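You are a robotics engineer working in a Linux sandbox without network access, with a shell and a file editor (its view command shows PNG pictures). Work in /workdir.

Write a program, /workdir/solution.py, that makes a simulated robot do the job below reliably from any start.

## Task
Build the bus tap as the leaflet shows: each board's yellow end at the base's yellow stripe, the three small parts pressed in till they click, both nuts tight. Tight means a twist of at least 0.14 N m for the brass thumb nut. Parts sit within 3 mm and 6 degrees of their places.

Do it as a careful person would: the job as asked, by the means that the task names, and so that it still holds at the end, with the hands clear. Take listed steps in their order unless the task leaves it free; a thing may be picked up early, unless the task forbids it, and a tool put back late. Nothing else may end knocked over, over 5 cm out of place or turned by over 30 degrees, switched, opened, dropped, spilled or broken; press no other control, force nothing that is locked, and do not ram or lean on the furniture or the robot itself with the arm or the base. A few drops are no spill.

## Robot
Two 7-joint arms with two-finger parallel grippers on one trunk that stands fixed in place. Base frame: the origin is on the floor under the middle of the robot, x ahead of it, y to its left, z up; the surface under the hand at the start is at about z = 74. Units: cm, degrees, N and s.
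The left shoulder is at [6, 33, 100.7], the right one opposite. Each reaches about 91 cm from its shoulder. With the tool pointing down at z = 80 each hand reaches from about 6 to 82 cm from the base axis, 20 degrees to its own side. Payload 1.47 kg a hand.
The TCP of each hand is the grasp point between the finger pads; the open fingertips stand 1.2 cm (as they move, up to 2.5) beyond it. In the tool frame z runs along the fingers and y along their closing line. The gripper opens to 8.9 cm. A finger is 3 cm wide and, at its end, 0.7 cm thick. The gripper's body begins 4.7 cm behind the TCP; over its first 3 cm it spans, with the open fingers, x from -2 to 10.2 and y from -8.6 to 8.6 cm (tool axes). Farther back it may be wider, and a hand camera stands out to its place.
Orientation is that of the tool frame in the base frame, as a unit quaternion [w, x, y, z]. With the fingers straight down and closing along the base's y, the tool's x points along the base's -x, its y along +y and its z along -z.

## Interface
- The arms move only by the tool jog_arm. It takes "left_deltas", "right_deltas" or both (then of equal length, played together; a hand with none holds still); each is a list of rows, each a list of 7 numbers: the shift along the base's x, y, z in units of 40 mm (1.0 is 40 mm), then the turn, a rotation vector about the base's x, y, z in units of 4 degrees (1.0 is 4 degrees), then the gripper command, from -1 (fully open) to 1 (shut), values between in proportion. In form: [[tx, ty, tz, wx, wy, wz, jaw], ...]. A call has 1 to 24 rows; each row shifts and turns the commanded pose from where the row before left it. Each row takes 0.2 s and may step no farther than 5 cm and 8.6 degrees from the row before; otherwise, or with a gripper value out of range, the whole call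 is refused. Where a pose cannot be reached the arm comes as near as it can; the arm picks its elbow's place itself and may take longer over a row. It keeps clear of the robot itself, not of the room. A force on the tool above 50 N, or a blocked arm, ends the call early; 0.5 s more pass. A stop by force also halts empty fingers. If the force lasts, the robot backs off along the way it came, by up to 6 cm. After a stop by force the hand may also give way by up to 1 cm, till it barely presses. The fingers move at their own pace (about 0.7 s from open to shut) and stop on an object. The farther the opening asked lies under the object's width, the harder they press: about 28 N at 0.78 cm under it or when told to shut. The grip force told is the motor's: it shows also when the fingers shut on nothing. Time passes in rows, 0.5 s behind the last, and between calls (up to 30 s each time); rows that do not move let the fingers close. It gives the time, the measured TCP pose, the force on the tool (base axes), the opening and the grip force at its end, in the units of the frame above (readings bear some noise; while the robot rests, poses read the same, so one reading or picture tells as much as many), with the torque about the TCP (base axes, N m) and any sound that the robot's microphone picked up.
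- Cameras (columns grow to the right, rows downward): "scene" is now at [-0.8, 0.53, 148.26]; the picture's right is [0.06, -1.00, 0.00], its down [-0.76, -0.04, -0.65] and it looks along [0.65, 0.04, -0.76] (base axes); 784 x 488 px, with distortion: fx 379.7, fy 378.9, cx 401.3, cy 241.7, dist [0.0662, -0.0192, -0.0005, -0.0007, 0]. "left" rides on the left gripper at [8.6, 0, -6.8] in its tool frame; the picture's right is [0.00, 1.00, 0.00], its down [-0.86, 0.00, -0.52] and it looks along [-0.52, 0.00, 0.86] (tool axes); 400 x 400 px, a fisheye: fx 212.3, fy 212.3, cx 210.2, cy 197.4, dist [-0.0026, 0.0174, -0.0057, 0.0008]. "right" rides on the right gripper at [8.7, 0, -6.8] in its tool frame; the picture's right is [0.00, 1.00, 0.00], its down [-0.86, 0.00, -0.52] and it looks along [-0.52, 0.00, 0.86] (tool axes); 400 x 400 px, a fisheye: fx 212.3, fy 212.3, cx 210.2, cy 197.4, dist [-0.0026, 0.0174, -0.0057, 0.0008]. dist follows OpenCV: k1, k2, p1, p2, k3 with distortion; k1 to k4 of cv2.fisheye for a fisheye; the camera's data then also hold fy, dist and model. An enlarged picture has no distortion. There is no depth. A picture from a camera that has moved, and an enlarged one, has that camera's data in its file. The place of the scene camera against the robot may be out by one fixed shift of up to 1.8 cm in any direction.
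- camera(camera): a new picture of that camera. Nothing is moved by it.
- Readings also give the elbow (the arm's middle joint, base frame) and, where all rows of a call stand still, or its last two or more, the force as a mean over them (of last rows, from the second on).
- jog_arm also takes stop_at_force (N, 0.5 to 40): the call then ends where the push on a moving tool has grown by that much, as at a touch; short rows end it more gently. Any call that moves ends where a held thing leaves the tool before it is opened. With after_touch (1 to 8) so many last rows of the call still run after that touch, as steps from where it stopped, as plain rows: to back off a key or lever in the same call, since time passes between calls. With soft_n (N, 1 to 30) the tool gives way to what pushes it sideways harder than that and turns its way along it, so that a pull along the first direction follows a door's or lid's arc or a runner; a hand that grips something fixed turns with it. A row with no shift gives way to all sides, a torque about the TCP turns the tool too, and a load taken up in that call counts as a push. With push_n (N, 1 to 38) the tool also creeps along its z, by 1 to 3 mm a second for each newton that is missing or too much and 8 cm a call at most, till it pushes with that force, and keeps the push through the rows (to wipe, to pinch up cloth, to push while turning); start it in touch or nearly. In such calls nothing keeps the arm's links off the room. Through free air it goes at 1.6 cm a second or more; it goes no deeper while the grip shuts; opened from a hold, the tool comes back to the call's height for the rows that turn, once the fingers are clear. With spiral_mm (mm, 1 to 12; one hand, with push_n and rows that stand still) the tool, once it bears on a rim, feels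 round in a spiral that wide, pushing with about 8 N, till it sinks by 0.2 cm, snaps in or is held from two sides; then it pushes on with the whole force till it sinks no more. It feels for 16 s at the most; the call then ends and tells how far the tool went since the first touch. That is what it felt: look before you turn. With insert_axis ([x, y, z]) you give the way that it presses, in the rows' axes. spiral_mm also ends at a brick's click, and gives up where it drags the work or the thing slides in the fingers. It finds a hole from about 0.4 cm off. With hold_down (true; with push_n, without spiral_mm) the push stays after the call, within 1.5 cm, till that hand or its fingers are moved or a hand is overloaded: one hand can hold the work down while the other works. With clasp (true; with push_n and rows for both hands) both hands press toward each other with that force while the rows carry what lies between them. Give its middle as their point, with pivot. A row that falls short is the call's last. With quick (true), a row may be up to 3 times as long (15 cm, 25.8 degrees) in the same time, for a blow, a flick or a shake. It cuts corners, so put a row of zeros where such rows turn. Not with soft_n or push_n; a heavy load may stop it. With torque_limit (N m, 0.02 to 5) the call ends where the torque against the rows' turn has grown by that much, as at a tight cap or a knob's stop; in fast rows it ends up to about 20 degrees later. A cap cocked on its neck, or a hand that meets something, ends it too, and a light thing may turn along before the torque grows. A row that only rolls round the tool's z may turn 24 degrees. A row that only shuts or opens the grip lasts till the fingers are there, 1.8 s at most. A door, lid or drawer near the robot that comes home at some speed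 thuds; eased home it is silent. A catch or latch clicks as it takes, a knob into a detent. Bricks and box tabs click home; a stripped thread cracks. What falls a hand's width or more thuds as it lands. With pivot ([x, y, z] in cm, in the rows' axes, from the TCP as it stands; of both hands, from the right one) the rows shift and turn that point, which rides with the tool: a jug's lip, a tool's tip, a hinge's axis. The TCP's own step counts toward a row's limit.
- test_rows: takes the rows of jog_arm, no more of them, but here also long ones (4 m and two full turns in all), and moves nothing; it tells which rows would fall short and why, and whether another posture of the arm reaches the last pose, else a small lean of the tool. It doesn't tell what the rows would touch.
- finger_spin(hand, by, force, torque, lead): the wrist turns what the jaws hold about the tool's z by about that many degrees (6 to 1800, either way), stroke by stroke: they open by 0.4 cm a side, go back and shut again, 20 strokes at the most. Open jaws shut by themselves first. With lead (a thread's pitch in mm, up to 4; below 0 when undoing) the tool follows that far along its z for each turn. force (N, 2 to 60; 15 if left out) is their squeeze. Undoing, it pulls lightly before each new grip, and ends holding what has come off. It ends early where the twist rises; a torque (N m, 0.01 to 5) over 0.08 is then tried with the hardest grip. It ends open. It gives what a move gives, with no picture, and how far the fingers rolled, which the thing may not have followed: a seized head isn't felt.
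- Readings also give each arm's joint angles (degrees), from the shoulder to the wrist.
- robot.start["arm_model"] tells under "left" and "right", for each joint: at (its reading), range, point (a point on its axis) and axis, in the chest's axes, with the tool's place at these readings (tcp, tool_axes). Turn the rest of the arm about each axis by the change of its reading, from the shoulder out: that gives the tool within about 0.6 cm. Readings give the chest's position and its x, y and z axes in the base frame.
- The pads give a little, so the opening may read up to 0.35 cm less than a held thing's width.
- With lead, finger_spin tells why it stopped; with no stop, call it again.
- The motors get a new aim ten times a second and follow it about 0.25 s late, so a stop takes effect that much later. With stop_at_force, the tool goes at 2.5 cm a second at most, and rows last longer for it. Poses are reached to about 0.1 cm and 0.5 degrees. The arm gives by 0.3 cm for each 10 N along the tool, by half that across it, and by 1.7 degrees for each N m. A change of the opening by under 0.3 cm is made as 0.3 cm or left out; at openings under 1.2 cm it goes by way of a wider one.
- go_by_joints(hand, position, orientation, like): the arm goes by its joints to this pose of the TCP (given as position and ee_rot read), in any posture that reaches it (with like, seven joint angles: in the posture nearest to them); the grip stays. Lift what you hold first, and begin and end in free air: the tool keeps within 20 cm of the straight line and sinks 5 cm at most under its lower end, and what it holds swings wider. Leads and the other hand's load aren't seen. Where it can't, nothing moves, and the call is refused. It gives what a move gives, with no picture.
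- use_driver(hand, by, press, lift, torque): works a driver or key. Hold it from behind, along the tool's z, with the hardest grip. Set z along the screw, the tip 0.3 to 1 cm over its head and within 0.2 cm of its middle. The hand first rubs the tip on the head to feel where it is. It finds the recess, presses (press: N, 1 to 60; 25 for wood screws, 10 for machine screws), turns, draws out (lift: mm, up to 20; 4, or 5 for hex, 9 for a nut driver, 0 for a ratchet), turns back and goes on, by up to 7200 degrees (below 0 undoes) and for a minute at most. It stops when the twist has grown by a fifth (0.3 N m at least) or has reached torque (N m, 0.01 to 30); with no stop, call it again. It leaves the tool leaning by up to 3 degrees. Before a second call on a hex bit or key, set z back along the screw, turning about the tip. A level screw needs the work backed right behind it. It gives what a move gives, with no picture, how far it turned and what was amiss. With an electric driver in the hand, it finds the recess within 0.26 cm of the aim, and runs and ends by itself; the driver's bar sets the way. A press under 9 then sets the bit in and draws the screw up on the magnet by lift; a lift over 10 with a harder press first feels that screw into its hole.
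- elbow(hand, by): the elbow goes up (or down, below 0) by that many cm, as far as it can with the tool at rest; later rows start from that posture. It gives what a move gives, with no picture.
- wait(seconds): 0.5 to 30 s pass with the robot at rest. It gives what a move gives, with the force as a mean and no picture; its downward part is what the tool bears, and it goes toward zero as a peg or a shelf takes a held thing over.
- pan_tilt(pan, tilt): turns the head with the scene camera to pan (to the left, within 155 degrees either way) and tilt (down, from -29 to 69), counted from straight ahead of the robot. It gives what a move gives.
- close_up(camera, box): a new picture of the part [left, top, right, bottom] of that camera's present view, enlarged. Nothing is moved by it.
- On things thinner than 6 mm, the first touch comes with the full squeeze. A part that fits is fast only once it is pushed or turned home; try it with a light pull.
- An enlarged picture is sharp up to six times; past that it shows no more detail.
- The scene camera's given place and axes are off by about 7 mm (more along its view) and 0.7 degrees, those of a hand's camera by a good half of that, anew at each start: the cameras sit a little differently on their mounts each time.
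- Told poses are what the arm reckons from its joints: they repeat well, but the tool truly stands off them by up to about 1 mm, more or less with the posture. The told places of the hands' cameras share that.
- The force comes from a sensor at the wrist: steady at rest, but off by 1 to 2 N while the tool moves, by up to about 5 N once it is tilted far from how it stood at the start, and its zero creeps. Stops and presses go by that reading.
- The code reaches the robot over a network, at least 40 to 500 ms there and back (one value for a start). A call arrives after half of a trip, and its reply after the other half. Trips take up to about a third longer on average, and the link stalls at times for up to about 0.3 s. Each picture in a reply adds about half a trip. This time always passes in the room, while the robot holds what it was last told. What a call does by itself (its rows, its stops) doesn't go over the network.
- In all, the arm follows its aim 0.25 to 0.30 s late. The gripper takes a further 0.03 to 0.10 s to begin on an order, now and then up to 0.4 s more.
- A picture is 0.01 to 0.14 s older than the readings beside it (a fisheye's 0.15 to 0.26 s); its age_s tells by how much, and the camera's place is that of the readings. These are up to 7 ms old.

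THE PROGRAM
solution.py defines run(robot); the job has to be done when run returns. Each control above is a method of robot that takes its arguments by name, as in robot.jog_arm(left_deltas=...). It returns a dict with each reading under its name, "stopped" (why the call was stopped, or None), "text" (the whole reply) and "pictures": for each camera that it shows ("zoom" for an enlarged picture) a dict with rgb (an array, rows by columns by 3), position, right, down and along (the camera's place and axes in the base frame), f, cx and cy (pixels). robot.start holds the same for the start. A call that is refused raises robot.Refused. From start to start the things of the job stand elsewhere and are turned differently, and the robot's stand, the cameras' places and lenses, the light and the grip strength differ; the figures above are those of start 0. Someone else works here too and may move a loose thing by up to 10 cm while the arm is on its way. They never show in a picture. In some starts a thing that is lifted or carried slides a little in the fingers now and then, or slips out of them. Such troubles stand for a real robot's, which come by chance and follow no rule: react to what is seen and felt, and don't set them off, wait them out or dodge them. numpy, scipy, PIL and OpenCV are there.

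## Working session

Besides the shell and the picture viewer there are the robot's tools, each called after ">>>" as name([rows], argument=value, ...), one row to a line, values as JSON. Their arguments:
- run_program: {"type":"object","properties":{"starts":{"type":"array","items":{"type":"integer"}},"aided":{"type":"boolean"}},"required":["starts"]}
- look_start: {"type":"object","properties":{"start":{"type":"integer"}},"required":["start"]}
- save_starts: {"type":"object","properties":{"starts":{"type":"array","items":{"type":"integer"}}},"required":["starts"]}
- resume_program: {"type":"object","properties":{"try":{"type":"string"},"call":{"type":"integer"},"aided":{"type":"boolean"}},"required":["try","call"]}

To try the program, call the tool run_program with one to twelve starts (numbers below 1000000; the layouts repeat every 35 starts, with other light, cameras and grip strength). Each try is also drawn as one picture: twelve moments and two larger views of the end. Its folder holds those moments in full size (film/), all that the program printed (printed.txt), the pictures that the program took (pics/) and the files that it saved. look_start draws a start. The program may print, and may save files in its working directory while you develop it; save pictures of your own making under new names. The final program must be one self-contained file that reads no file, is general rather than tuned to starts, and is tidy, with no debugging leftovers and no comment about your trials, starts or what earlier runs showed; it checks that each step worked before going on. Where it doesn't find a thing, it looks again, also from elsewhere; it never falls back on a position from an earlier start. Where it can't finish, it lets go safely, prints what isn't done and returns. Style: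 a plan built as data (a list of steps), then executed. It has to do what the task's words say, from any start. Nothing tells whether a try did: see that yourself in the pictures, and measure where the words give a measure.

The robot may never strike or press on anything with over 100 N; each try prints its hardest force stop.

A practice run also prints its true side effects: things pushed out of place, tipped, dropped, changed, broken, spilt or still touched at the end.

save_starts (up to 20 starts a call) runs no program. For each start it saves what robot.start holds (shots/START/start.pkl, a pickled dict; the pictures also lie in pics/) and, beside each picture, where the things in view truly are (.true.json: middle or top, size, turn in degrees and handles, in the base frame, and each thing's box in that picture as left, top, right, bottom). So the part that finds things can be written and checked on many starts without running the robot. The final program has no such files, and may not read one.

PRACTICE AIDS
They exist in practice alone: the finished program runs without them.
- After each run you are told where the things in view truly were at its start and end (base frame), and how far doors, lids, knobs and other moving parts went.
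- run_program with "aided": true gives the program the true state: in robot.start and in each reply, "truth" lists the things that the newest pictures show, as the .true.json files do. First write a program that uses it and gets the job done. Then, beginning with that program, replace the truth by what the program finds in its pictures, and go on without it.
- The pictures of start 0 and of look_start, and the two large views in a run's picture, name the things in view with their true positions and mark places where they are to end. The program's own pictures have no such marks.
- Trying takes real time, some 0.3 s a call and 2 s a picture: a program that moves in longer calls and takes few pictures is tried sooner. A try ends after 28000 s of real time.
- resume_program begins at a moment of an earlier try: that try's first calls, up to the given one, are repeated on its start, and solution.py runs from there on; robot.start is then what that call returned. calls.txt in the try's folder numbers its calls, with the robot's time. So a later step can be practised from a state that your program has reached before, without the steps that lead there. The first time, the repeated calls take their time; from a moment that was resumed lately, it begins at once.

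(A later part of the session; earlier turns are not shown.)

```bash
cd /workdir; wc -l src/*; cat src/h_job.py
```

```text
   88 src/a_geometry.py
  128 src/b_shape.py
  172 src/c_parts.py
  347 src/d_vision.py
  259 src/e_hand.py
  196 src/f_table.py
  134 src/g_grips.py
  420 src/h_job.py
 1744 total
# ---------------------------------------------------------------- the job

TABLE = 74.0
CONVINCING = 0.55                 # the least merit of a part that counts as found
CALIBRATION_VIEWS = ((30, -25, 0), (110, 28, 0), (200, 0, 22), (290, 10, -22))      # yaw, pitch, roll
SNAP_FORCE, NUT_TORQUE, NUT_PITCH = 24, 0.19, 0.8
ATTEMPTS = 6


@dataclass
class Step:
    """One part of the leaflet: where it goes on the base, how it is fixed, and what it plugs into."""
    kind: Kind
    place: tuple
    fix: object
    board: Kind = None


class Builder:
    """Finds, fetches and fits the parts, and keeps what is known of the assembly."""

    def __init__(self, robot):
        self.hands = [Hand(robot, side) for side in ("left", "right")]
        self.head = Head(robot)
        self.table, self.base, self.fitted = TABLE, None, []
        self.overview = self.space = None
        self.failed = []

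    # ---- looking about

    def assembly(self, without=None):
        """The base with what is fitted to it, in its own frame."""
        parts = [(BASE, np.eye(4)), *self.fitted]
        return functools.reduce(Shape.__add__, (kind.shape.moved(pose) for kind, pose in parts if kind is not without),
                                Shape())

    def map_space(self, wanted=None):
        self.overview.correction = self.head.correction
        work = None if self.base is None else self.assembly().moved(self.base)
        self.space = Space(self.overview, self.table, work, wanted)

    def park(self, hand):
        if self.space and hand.away:
            self.space.travel(hand, hand.home)
        hand.go_home()

    def move(self, hand, goal):
        """Bring a hand to or over the goal, with the other one out of its way."""
        for other in self.hands:
            if other is not hand and other.away:
                self.park(other)
        self.space.travel(hand, goal)

    def survey(self):
        for hand in self.hands:
            self.park(hand)
        self.overview = self.head.look(WORK_AREA, self.table)
        self.map_space()

    def view_of(self, point, radius, slant, hands=None, unlike=None):
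        """A hand looks at a point; returns the hand and the view."""
        best = self.space.viewpoint(hands or self.hands, point, max(20, 2.6 * radius), slant, unlike)
        if not best:
            raise Trouble("no hand can get a view of the part")
        _, hand, pose = best
        self.move(hand, pose)
        return hand, hand.look(point, radius)

    def inspect(self, kind, place, spread=1.5):
        """Measure the kind near a place from two sides; returns its pose and the views, or None."""
        radius = 0.55 * kind.size + spread + 0.8
        hand, first = self.view_of(place, radius, 12)
        score, pose = recognise(kind, [first], place, self.table, spread)
        if score < CONVINCING - 0.12:
            return None
        _, second = self.view_of(pose[:3, 3], radius - spread / 2, 35, [hand], first)
        score, pose = recognise(kind, [first, second], pose[:3, 3], self.table, 1.2)
        return (pose, [first, second]) if score > CONVINCING else None

    def likely_places(self, kind):
        """Where the overview may show the kind: first the places that a closer look bears out."""
        barred = leaflets(self.overview, self.table)
        if self.base is not None:
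            barred |= self.overview.silhouette(self.assembly(), self.base, -0.3)
        doubtful = []
        for rough in candidates(kind, self.overview, self.table, barred)[:12]:
            close = self.head.look(ring(*rough[:2, 3], 11, 4), rough[2, 3])
            score, pose = recognise(kind, [close], rough[:3, 3], self.table, 1.2)
            if score > CONVINCING:
                yield pose
            else:
                doubtful.append((score, pose))
        yield from (pose for _, pose in sorted(doubtful, key=lambda result: -result[0])[:3])

    def locate(self, kind):
        """Find a loose part of this kind; returns its pose and the views of it."""
        for rough in self.likely_places(kind):
            found = self.inspect(kind, rough[:3, 3])
            if found:
                pose = found[0]
                wanted = self.overview.silhouette(kind.shape, rough, 0.4)
                if abs(pose[2, 3] - rough[2, 3]) < 0.4:
                    self.head.learn(self.overview, rough[:3, 3], pose[:3, 3])
                self.overview.correction = self.head.correction
                self.map_space(wanted | self.overview.silhouette(kind.shape, pose, 0.4))
                return found
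        raise Trouble(f"the {kind.name} was not found")

    def find_base(self):
        """Find the base, and learn from it how the cameras sit and how high the table is."""
        self.survey()
        for rough in candidates(BASE, self.overview, self.table, leaflets(self.overview, self.table))[:2]:
            pose = rough
            for hand in sorted(self.hands, key=lambda hand: -hand.sign * rough[1, 3]):
                pose = pose if pose is None else self.calibrate(hand, pose)
            if pose is not None:
                self.base, self.table = pose, pose[2, 3] - PLATE - 0.1
                self.head.learn(self.overview, rough[:3, 3], pose[:3, 3])
                return
        raise Trouble("the base was not found")

    def calibrate(self, hand, pose):
        """Look at the base from several sides; corrects the hand's camera and returns the base's pose."""
        views, poses = [], []
        for yaw, pitch, roll in CALIBRATION_VIEWS:
            middle = apply(pose, [0, 0, 2])
            attitudes = [turn(Z, hand.sign * (yaw + more)) @ DOWN @ turn(Y, share * pitch) @ turn(X, share * roll)
                         for share in (1, -1, 0) for more in (0, -30, 30)]
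            best = cheapest([(rank / 3, hand.facing(middle, 25, attitude)) for rank, attitude in enumerate(attitudes)],
                            lambda tool: self.space.effort(hand, self.space.lifted(hand, tool), hand.width))
            if not best:
                continue
            self.move(hand, best[1])
            view = hand.look(middle, 10 if views else 12)
            guesses = [pose @ turn(Z, angle) for angle in range(-12, 13, 3)]
            seen = search(BASE.shape, guesses, [view], 1.5 if views else 4)[0][1]
            for reach in (0.6, 0.25):
                seen = fit(BASE.shape, seen, [view], leeway(seen, (2, 2, 2), (5, 5, 10)), reach)
            if merit(BASE, seen, [view]) > CONVINCING:
                views, poses, pose = [*views, view], [*poses, seen], seen
        if len(views) < 3:
            return None
        hand.correction, pose = camera_correction(views, poses)
        return pose

    def check_base(self):
        """Make sure from the overview that the base is where it was, else measure it anew."""
        work = Kind("base", self.assembly(), "yellow")
        guesses = [self.base @ turn(Z, angle) for angle in (0, -6, 6)]
        score, seen = search(work.shape, guesses, [self.overview], 2.0)[0]
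        if score > 0.5 and gap(seen, self.base)[0] < 0.8 and gap(seen, self.base)[1] < 3:
            return
        for rough in candidates(work, self.overview, self.table, leaflets(self.overview, self.table))[:3]:
            self.base = rough
            self.map_space()
            found = self.inspect(work, rough[:3, 3])
            if found:
                self.base = found[0]
                return self.map_space()
        raise Trouble("the base was not found")

    # ---- handling

    def pick(self, transfer, kind, views):
        """Take the part, after a last look at it."""
        hand, grip = transfer.hand, transfer.grip
        hand.open(grip.opening)
        before = transfer.start @ grip.pose @ shift(z=-5)
        self.move(hand, before)
        if hand.feel(before, step=1.0):
            raise Trouble(f"the hand met something over the {kind.name}")
        view = hand.look(transfer.start[:3, 3], 0.55 * kind.size + 1.2)
        pose = fit(kind.shape, transfer.start, [view], leeway(transfer.start, (0.2, 0.2, 0.02), (0.3, 0.3, 2)), 0.25)
        if merit(kind, pose, [view]) < CONVINCING - 0.1:
            raise Trouble(f"the {kind.name} is no longer where it was")
        if kind.round:
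            pose = frame(transfer.start[:3, :3], pose[:3, 3])
        tool = pose @ grip.pose
        hand.go(tool @ shift(z=-2.5))
        if hand.feel(tool):
            hand.go(hand.pose @ shift(z=-0.15))
        else:
            hand.settle(tool, 0.06)
        self.failed.append(tool)
        if gap(hand.pose, tool)[0] > 0.4:
            hand.go(hand.pose @ shift(z=-3))
            raise Trouble(f"the fingers met something beside the {kind.name}")
        hand.shut()
        if abs(hand.width - grip.width) > 0.35:
            hand.open(grip.opening)
            hand.go(hand.pose @ shift(z=-3))
            raise Trouble(f"the fingers did not close on the {kind.name}")
        self.failed.pop()
        place = apply(inverse(hand.pose), (pose @ grip.pose)[:3, 3]) * [1, 0, 1]
        hand.load = Load(kind, shift(*place) @ inverse(grip.pose), grip.width)
        hand.jog(way(hand.pose, shift(z=2.5) @ hand.pose, step=0.7))

    def measure_load(self, hand, view):
        """See how the part sits between the pads."""
        load, tool = hand.load, hand.pose
        shape, pose = load.kind.shape, tool @ load.pose
        seen = fit(shape, pose, [view], leeway(pose, (0.05, 0.03, 0.05), (0.5, 1.5, 0.7), tool[:3, :3]), 0.15)
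        if support(shape, seen, [view])[0] < 0.7:
            slips = [tool @ shift(x, 0, z) @ turned_in_place(turn(Y, angle), load.pose, fingertip(load.width) * Z)
                     for x in (-0.3, 0, 0.3) for z in (-0.3, 0, 0.3, 0.6) for angle in (-12, 0, 12)]
            slips.sort(key=lambda slip: -support(shape, slip, [view], slack=5)[0])
            seen = max([seen] + [fit(shape, slip, [view], leeway(slip, (0.3, 0.03, 0.3), (0.5, 10, 1), tool[:3, :3]), 0.25)
                                 for slip in slips[:6]], key=lambda option: support(shape, option, [view])[0])
        if support(shape, seen, [view])[0] < 0.4:
            raise Trouble(f"the {load.kind.name} does not sit in the fingers as it should")
        if load.kind.round:
            seen = turned_in_place(swing(pose[:3, 2], seen[:3, 2]), frame(pose[:3, :3], seen[:3, 3]))
        load.pose = inverse(tool) @ seen

    def release(self, hand, back):
        """Open the fingers a little, and draw them back along the tool."""
        hand.open(hand.width + 0.8)
        hand.jog(way(hand.pose, hand.pose @ shift(z=-back), step=0.8), 1)

    def put_down(self, hand, end):
        """Set the held part down so that it rests at the end pose."""
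        self.move(hand, end @ inverse(hand.load.pose))
        if hand.load.kind.size > 0:
            self.measure_load(hand, hand.look(apply(hand.pose, hand.load.pose[:3, 3]), 0.55 * hand.load.kind.size + 1))
        tool = end @ inverse(hand.load.pose)
        if not hand.feel(shift(z=0.5) @ tool):
            hand.feel(shift(z=-0.3) @ tool, force=2.5, step=0.08)
        self.release(hand, 4)

    def fetch(self, kind, goals):
        """Get a part into a hand with the grip that fits it; returns the hand and the goal that suits it."""
        pose, views = self.locate(kind)
        for _ in range(5):
            transfer = Planner(self.space, self.hands, kind, self.failed).plan(pose, goals)
            self.pick(transfer, kind, views)
            if transfer.final:
                return transfer.hand, transfer.end
            self.put_down(transfer.hand, transfer.end)
            found = self.inspect(kind, transfer.end[:3, 3])
            if not found:
                break
            pose, views = found
        raise Trouble(f"the {kind.name} did not come to rest as it should")

    # ---- fitting

    def track(self, hand, view, board, reach):
        """Measure the base, and the board that takes a plug; returns the frame in which places count."""
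        if hand.load:
            view = view.past(hand.load.kind.shape.moved(hand.pose @ hand.load.pose))
        open_view = view.past(self.assembly(without=BASE).moved(self.base))
        base = fit(BASE.shape, self.base, [open_view], leeway(self.base, (reach, reach, 0.04), (0.15, 0.15, 2)), reach)
        if support(BASE.shape, base, [open_view])[0] < 0.4:
            raise Trouble("the base is no longer where it was")
        self.base = base
        if board is None:
            return base
        nominal = next(pose for kind, pose in self.fitted if kind is board)
        open_view = view.past(self.assembly(without=board).moved(base))
        belief = leeway(base @ nominal, (0.08, 0.08, 0.03), (0.2, 0.2, 1))
        return fit(board.shape, base @ nominal, [open_view], belief, 0.2) @ inverse(nominal)

    def line_up(self, hand, step, slot, lift):
        """Hold the part just over its place, by what the hand's camera shows; returns the seated tool pose."""
        work, height = self.base, 2.5 + max(0, TALL_POST - lift - slot[2, 3])
        self.move(hand, work @ shift(z=lift + height) @ slot @ inverse(hand.load.pose))
        self.track(hand, hand.look(apply(self.base, [0, 0, 3]), 9.5), None, 0.6)
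        for _ in range(4):
            over = work @ shift(z=lift) @ slot @ inverse(hand.load.pose)
            if hand.feel(over):
                raise Trouble(f"the {step.kind.name} met something over its place")
            view = hand.look(apply(hand.pose, hand.load.pose[:3, 3]), 0.5 * step.kind.size + 3.5)
            self.measure_load(hand, view)
            work = self.track(hand, view, step.board, 0.25)
            over = work @ shift(z=lift) @ slot @ inverse(hand.load.pose)
            distance, angle = gap(hand.pose, over)
            if distance < 0.25 and angle < 2:
                break
        hand.settle(over)
        return work @ slot @ inverse(hand.load.pose)

    def short_of(self, hand, seated):
        """How far the tool stands over its seated pose."""
        return (hand.pose[:3, 3] - seated[:3, 3]) @ self.base[:3, 2]

    def slide_on(self, hand, step, slot):
        """Lower a board or a spacer down the posts."""
        lift = TALL_POST + 0.4 + step.kind.height(Z) - slot[2, 3]
        for _ in range(3):
            seated = self.line_up(hand, step, slot, lift)
            hand.press(5, 7, -self.base[:3, 2])
            if self.short_of(hand, seated) < lift - 1.3:
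                hand.feel(shift(*-self.short_of(hand, seated) * self.base[:3, 2]) @ hand.pose, 3)
            if self.short_of(hand, seated) > 0.1:
                hand.press(6, 12, -self.base[:3, 2])
            if self.short_of(hand, seated) < 0.25:
                return self.release(hand, 3)
            hand.jog(way(hand.pose, shift(*(lift - self.short_of(hand, seated)) * self.base[:3, 2]) @ hand.pose, step=0.5))
        raise Trouble(f"the {step.kind.name} does not go down the posts")

    def click_in(self, hand, step, slot):
        """Press a plug into its socket till it clicks."""
        for _ in range(3):
            seated = self.line_up(hand, step, slot, 1.1)
            hand.press(5, 6, -self.base[:3, 2])
            heard = hand.press(SNAP_FORCE, 12, -self.base[:3, 2])
            hand.press(1, 10, -self.base[:3, 2])
            if heard or self.short_of(hand, seated) < 0.15:
                return self.release(hand, 3)
            hand.jog(way(hand.pose, shift(z=1.0) @ hand.pose, step=0.4))
        raise Trouble(f"the {step.kind.name} does not click in")

    def screw_on(self, hand, step, slot):
        """Set a nut on its post, run it down and tighten it."""
        lift = TALL_POST + 0.3 + step.kind.height(Z) - slot[2, 3]
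        for _ in range(3):
            seated = self.line_up(hand, step, slot, lift)
            hand.press(4, 10, -self.base[:3, 2])
            if self.short_of(hand, seated) < 0.7:
                break
            hand.jog(way(hand.pose, shift(z=0.6) @ hand.pose, step=0.3))
        else:
            raise Trouble("the nut does not go onto its post")
        hand.press(1, 3, -self.base[:3, 2])
        for _ in range(6):
            if hand.spin(1080, 15, 0.07):
                break
        else:
            raise Trouble("the nut does not come to a stop")
        hand.go(frame(hand.pose[:3, :3], seated[:3, 3]))
        for _ in range(3):
            if hand.spin(60, 60, NUT_TORQUE):
                return hand.go(hand.pose @ shift(z=-3))
        raise Trouble("the nut does not get tight")

    def is_seated(self, hand, step, slot):
        """Look whether the part sits where it belongs; if so, it counts as fitted."""
        self.move(hand, shift(z=3) @ hand.pose)
        view = hand.look(apply(self.base, [0, 0, slot[2, 3]]), 9)
        self.fitted.append((step.kind, slot))
        try:
            work = self.track(hand, view, step.board, 0.6)
        finally:
            self.fitted.pop()
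        view = hand.look(apply(work, slot[:3, 3]), 0.55 * step.kind.size + 2).past(self.assembly().moved(self.base))
        options = [fit(step.kind.shape, pose, [view], leeway(pose, (0.08, 0.08, 0.3), (3, 3, 2)), 0.25)
                   for pose in (work @ shift(z=rise) @ slot for rise in (0, 0.3, 0.6))]
        pose = max(options, key=lambda option: merit(step.kind, option, [view]))
        error = inverse(work @ slot) @ pose
        return (merit(step.kind, pose, [view]) > CONVINCING - 0.1 and np.linalg.norm(error[:3, 3]) < 0.22
                and angle_between(error[:3, 2], Z) < 4)

    def recover(self):
        """After trouble: put down what is held, where there is room."""
        for hand in self.hands:
            if hand.load:
                load = hand.load
                planner = Planner(self.space, [hand], load.kind, [])
                grip = Grip(inverse(load.pose), load.width, load.width + 0.8, 0)
                up = max(load.kind.rests, key=lambda axis: (hand.pose @ load.pose)[2, :3] @ axis)
                best = cheapest(planner.staged(up, planner.spots(3), planner.turning(up)[1]),
                                lambda end: planner.effort(hand, grip, end))
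                self.put_down(hand, best[1])

    def carry_out(self, step):
        slot = shift(*step.place)
        self.survey()
        self.check_base()
        hand, goal = self.fetch(step.kind, ways_round(step.kind, self.base @ slot, Z))
        slot = frame(np.rint((inverse(self.base) @ goal)[:3, :3] * 1e4) / 1e4, step.place)
        step.fix(self, hand, step, slot)
        if not self.is_seated(hand, step, slot):
            raise Trouble(f"the {step.kind.name} is not seated")
        self.fitted.append((step.kind, slot))


LEVELS = STANDOFF + np.arange(3) * (BOARD + SPACER)        # the undersides of the three boards
PLUG, BETWEEN, NUT_MIDDLE = SOCKET_TOP + 0.3, BOARD + SPACER / 2, BOARD + 0.7

PLAN = [
    Step(BLACK, (0, 0, LEVELS[0]), Builder.slide_on),
    Step(BLUE, (-1.79, 0, LEVELS[0] + PLUG), Builder.click_in, BLACK),
    Step(RED, (1.62, 0, LEVELS[0] + PLUG), Builder.click_in, BLACK),
    Step(BAR, (-POST_X, 0, LEVELS[0] + BETWEEN), Builder.slide_on),
    Step(BAR, (POST_X, 0, LEVELS[0] + BETWEEN), Builder.slide_on),
    Step(GREEN, (0, 0, LEVELS[1]), Builder.slide_on),
    Step(PURPLE, (1.49, 0, LEVELS[1] + PLUG), Builder.click_in, GREEN),
    Step(BAR, (-POST_X, 0, LEVELS[1] + BETWEEN), Builder.slide_on),
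    Step(BAR, (POST_X, 0, LEVELS[1] + BETWEEN), Builder.slide_on),
    Step(BROWN, (0, 0, LEVELS[2]), Builder.slide_on),
    Step(NUT, (POST_X, POST_Y, LEVELS[2] + NUT_MIDDLE), Builder.screw_on),
    Step(NUT, (-POST_X, -POST_Y, LEVELS[2] + NUT_MIDDLE), Builder.screw_on),
]


def persevere(builder, action):
    """Try an action till it works; returns whether it did."""
    for _ in range(ATTEMPTS):
        try:
            action()
            return True
        except Trouble as trouble:
            print(f"Trouble: {trouble}.")
            try:
                builder.recover()
            except Trouble as more:
                print(f"Trouble: {more}.")
    return False


def run(robot):
    builder = Builder(robot)
    done = 0
    if persevere(builder, builder.find_base):
        while done < len(PLAN) and persevere(builder, lambda: builder.carry_out(PLAN[done])):
            done += 1
    for hand in builder.hands:
        builder.park(hand)
    missing = ", ".join(step.kind.name for step in PLAN[done:])
    print(f"Not done: {missing}." if missing else "The bus tap is built.")
```

```bash
cd /workdir; cat src/e_hand.py
```

```text
# ---------------------------------------------------------------- the hands

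DOWN = frame(np.diag([-1.0, 1.0, -1.0]))
FULL_WIDTH = 8.88
HOME_POSTURE = np.array([30.0, -45.0, -35.0, 130.0, -25.0, 86.0, -140.0])


def fingertip(width):
    """How far the fingertips stand beyond the TCP at this opening."""
    return np.sqrt(5.3 ** 2 - (width / 2 - 0.95) ** 2) - 2.8


def gripper_boxes(width):
    """The gripper as boxes (x0, x1, y0, y1, z0, z1) in the tool frame; the pads come first."""
    tip, pad, knuckle = fingertip(width), width / 2, 5.2 + 0.39 * width
    finger = [(-1.5, 1.5, pad, pad + 0.7, tip - 3.9, tip),
              (-0.8, 0.8, pad + 0.7, pad + 1.3, tip - 3.9, tip - 0.8),
              (-1.1, 1.1, pad, (pad + 1.3 + knuckle) / 2, -3.0, tip - 3.6),
              (-1.1, 1.1, pad, knuckle, -7.7, -2.9)]
    boxes = [box for x0, x1, y0, y1, z0, z1 in finger
             for box in ((x0, x1, y0, y1, z0, z1), (x0, x1, -y1, -y0, z0, z1))]
    return boxes + [(-2, 2, -4.9, 4.9, -12, -4.7), (-5.2, -2, -3, 3, -11.5, -7.5), (2, 10.4, -2.3, 2.3, -11, -5.7)]


@functools.lru_cache(None)
def gripper_screen(width):
    """What the gripper hides from its own camera."""
    shape = Shape()
    for box in gripper_boxes(width)[:4]:
        shape.solid(oblong(*box[:4]), *box[4:])
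    return shape


@functools.lru_cache(None)
def gripper_points(width):
    """Points all over the gripper's skin, and the room that each of them needs."""
    points, room = [], []
    for index, box in enumerate(gripper_boxes(width)):
        low, high = np.array(box).reshape(3, 2).T
        step = 0.5 if index < 4 else 1.2
        grid = np.array(list(itertools.product(
            *(np.linspace(a, b, int(np.ceil((b - a) / step)) + 1) for a, b in zip(low, high)))))
        grid = grid[((grid < low + 1e-6) | (grid > high - 1e-6)).any(1)]
        points.append(grid)
        room.append(np.full(len(grid), index >= 4))
    return np.vstack(points), np.concatenate(room)


def way(start, goal, wind=0, step=4.0, angle=8.0):
    """Poses in steps from start to goal, with so many more full turns about the vertical."""
    change = goal[:3, :3] @ start[:3, :3].T
    quaternion = Rotation.from_matrix(change).as_quat()
    yaw = (np.degrees(2 * np.arctan2(*quaternion[2:])) + 180) % 360 - 180 + 360 * wind
    lean = as_step(turn(Z, -yaw) @ frame(change))
    stride = goal[:3, 3] - start[:3, 3]
    count = int(np.ceil(max(1, np.linalg.norm(stride) / step,
                            np.hypot(yaw, np.degrees(np.linalg.norm(lean))) / angle)))
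    return [frame((turn(Z, yaw * share) @ nudge(lean * share) @ start)[:3, :3], start[:3, 3] + share * stride)
            for share in np.arange(1, count + 1) / count]


class Arm:
    """The kinematics of one arm."""

    def __init__(self, model, chest):
        self.zero = np.array(model["at"], float)
        self.low, self.high = np.array(model["range"], float).T
        self.points = apply(chest, model["point"])
        self.axes = unit(np.array(model["axis"]) @ chest[:3, :3].T)
        self.crosses = np.array([np.cross(np.eye(3), axis) for axis in self.axes])
        self.tool = chest @ frame(orthonormal(np.array(model["tool_axes"], float).T), model["tcp"])

    def forward(self, angles):
        """The tool's pose, and each joint's place and axis."""
        turns = np.radians(angles - self.zero)[:, None, None]
        joints = np.tile(np.eye(4), (7, 1, 1))
        joints[:, :3, :3] += np.sin(turns) * self.crosses + (1 - np.cos(turns)) * (self.crosses @ self.crosses)
        joints[:, :3, 3] = self.points - np.einsum("nij,nj->ni", joints[:, :3, :3], self.points)
        chain = np.array(list(itertools.accumulate(joints, np.matmul)))
        return (chain[-1] @ self.tool, np.einsum("nij,nj->ni", chain[:, :3, :3], self.points) + chain[:, :3, 3],
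                np.einsum("nij,nj->ni", chain[:, :3, :3], self.axes))

    def follow(self, angles, poses):
        """The joint angles after passing through the poses, and by how much the last is missed."""
        angles = np.array(angles, float)
        for goal, rounds in zip(poses, [2] * (len(poses) - 1) + [10]):
            for _ in range(rounds):
                tool, points, axes = self.forward(angles)
                error = np.r_[20 * cv2.Rodrigues(goal[:3, :3] @ tool[:3, :3].T)[0].ravel(),
                              goal[:3, 3] - tool[:3, 3]]
                if np.linalg.norm(error) < 0.05:
                    break
                slopes = np.vstack([20 * axes.T, np.cross(axes, tool[:3, 3] - points).T])
                change = np.degrees(slopes.T @ np.linalg.solve(slopes @ slopes.T + 2 * np.eye(6), error))
                angles += change * min(1, 25 / abs(change[:6]).max(initial=1))
        return angles, np.linalg.norm(error)

    def strain(self, angles):
        """How near a posture is to the joints' limits, a stretched elbow or a straight wrist."""
        spare = np.minimum(angles - self.low, self.high - angles)
        spare[3] -= 10
        if spare.min() < 8:
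            return np.inf
        return (ramp(spare, 35, 8) ** 2).sum() + ramp(angles[5], 35, 5) ** 2

    def skin(self, angles):
        """Points on the lower side of the forearm and the wrist."""
        points = self.forward(angles)[1]
        centres = np.vstack([np.linspace(points[3], points[4], 6), np.linspace(points[4], points[6], 3)])
        around = np.vstack([[-Z], np.c_[ring(0, 0, 1, 6), np.zeros(6)], np.c_[ring(0, 0, 0.7, 6), np.full(6, -0.7)]])
        return (centres[:, None] + 5.0 * around).reshape(-1, 3)


@dataclass
class Load:
    """A part in a hand: its pose in the tool frame, and how wide it is between the pads."""
    kind: Kind
    pose: np.ndarray
    width: float


class Hand:
    """One arm with its gripper and its camera."""

    def __init__(self, robot, side):
        self.robot, self.side, self.reply = robot, side, robot.start
        self.sign = 1 if side == "left" else -1
        start = robot.start
        self.arm = Arm(start["arm_model"][side], frame(np.array(start["chest axes"]).T, start["chest position"]))
        self.home = shift(34, 48 * self.sign, 104) @ turn(Z, 30 * self.sign) @ DOWN
        self.posture = self.arm.follow(HOME_POSTURE, way(self.arm.forward(HOME_POSTURE)[0], self.home))[0]
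        self.fisheye = start["pictures"][side]
        self.lens = inverse(self.pose) @ told_pose(self.fisheye)
        self.correction = np.eye(4)
        self.opening, self.load = FULL_WIDTH, None

    def read(self, name):
        return np.array(self.reply[f"{self.side}_{name}"], float)

    @property
    def pose(self):
        return frame(Rotation.from_quat(np.roll(self.read("ee_rot"), -1)).as_matrix(), self.read("position"))

    @property
    def width(self):
        return round(self.load.width if self.load else float(self.read("width")), 1)

    @property
    def away(self):
        return gap(self.pose, self.home)[0] > 2

    def facing(self, point, distance, attitude):
        """The tool's pose, in this attitude, from which its camera sees the point past the fingers."""
        return shift(*point) @ attitude @ shift(*-(self.lens[:3, 3] + distance * unit([-0.4, 0, 0.917])))

    def posture_at(self, pose):
        """The joint angles with which the arm, coming from home, takes this pose; None if it can't."""
        angles, miss = self.arm.follow(self.posture, way(self.home, pose, step=20, angle=45))
        angles[6] = (angles[6] + 180) % 360 - 180
        return angles if miss < 0.15 else None

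    def order(self, control, **arguments):
        """Call one of the robot's controls; returns why it stopped, if it did."""
        try:
            self.reply = getattr(self.robot, control)(**arguments)
        except self.robot.Refused as refusal:
            raise Trouble(f"the robot refused a move ({refusal})") from refusal
        stopped = self.reply["stopped"]
        if self.load and self.opening == 0 and (
                self.read("width") < self.load.width - 0.6 or "left the tool" in (stopped or "")):
            name, self.load = self.load.kind.name, None
            raise Trouble(f"the {name} slipped out of the fingers")
        return stopped

    def jog(self, poses, still=0, **options):
        """Pass through the poses, then stay for so many rows; returns why it stopped, if it did."""
        poses, jaw = [self.pose, *poses], 1 - 2 * self.opening / FULL_WIDTH
        rows = [[*(b[:3, 3] - a[:3, 3]) / 4, *np.degrees(as_step(frame(b[:3, :3] @ a[:3, :3].T))[:3]) / 4, jaw]
                for a, b in zip(poses, poses[1:])] + [[0] * 6 + [jaw]] * still
        for first in range(0, len(rows), 24):
            batch = np.array(rows[first:first + 24], float).tolist()
            stopped = self.order("jog_arm", **{f"{self.side}_deltas": batch}, **options)
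            if stopped:
                return stopped
        return None

    def ways(self, goals):
        """The poses through the goals, turning the way round that the last joint can follow."""
        start, angles, poses = self.pose, self.read("joint angles"), []
        for goal in goals:
            angles = self.arm.follow(angles, way(start, goal, step=8, angle=20))[0]
            over = int(np.sign(angles[6])) if abs(angles[6]) > 180 else 0
            angles[6] -= 360 * over
            poses += way(start, goal, -self.sign * over)
            start = goal
        return poses

    def go(self, *goals, still=2):
        """Move through free air."""
        stopped = self.jog(self.ways(goals), still)
        distance, angle = gap(self.pose, goals[-1])
        if stopped or distance > 1.0 or angle > 4:
            raise Trouble(f"the {self.side} hand did not get where it should ({stopped or 'it fell short'})")

    def feel(self, goal, force=4.0, step=0.5):
        """Move gently; returns whether the hand met something on the way."""
        return bool(self.jog(way(self.pose, goal, step=step, angle=2), 2, stop_at_force=force))

    def settle(self, goal, within=0.03):
        """Correct small errors of the pose."""
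        for _ in range(3):
            distance, angle = gap(self.pose, goal)
            if distance < within and angle < 0.3:
                break
            self.go(goal)

    def press(self, force, rows, direction):
        """Push with a force for so many rows, giving way to the sides; returns what was heard."""
        self.jog([], min(rows, 24), push_n=force, soft_n=2, insert_axis=direction.tolist())
        return self.reply.get("heard") or ""

    def spin(self, degrees, squeeze, torque):
        """Screw on what is between the pads; returns whether the twist rose."""
        self.load = None
        stopped = self.order("finger_spin", hand=self.side, by=degrees, force=squeeze, torque=torque, lead=NUT_PITCH)
        self.opening = self.width
        return "twist" in (stopped or "")

    def open(self, width):
        self.opening, self.load = min(width, FULL_WIDTH), None
        self.jog([], 1)

    def shut(self):
        self.opening = 0
        self.jog([], 1)

    def go_home(self):
        """Go to the place beside the work, and take up the posture that leaves most freedom."""
        if self.away:
            self.go(self.home, still=0)
        if abs(self.read("joint angles") - self.posture).max() > 12 and not self.load:
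            quaternion = np.roll(Rotation.from_matrix(self.home[:3, :3]).as_quat(), 1)
            self.order("go_by_joints", hand=self.side, position=self.home[:3, 3].tolist(),
                       orientation=quaternion.tolist(), like=self.posture.tolist())

    def look(self, point, radius):
        """An enlarged picture of what lies within the radius of a point."""
        ray = apply(inverse(self.pose @ self.lens), point)
        lens, size = self.fisheye, np.array(self.fisheye["rgb"].shape[1::-1])
        middle = [lens["cx"], lens["cy"]] + lens["f"] * unit(ray[:2]) * np.arccos(unit(ray)[2])
        half = max(lens["f"] * np.arctan(radius / np.linalg.norm(ray)), 34)
        middle = np.clip(middle, half, size - half)
        box = [int(edge) for edge in (*(middle - half), *(middle + half))]
        picture = self.robot.close_up(camera=self.side, box=box)["pictures"]["zoom"]
        screen = gripper_screen(round(self.width + (0.3 if self.load else 0), 1)).moved(self.pose)
        return View(picture["rgb"], picture["f"], (picture["cx"], picture["cy"]), told_pose(picture),
                    self.correction, screen)
```

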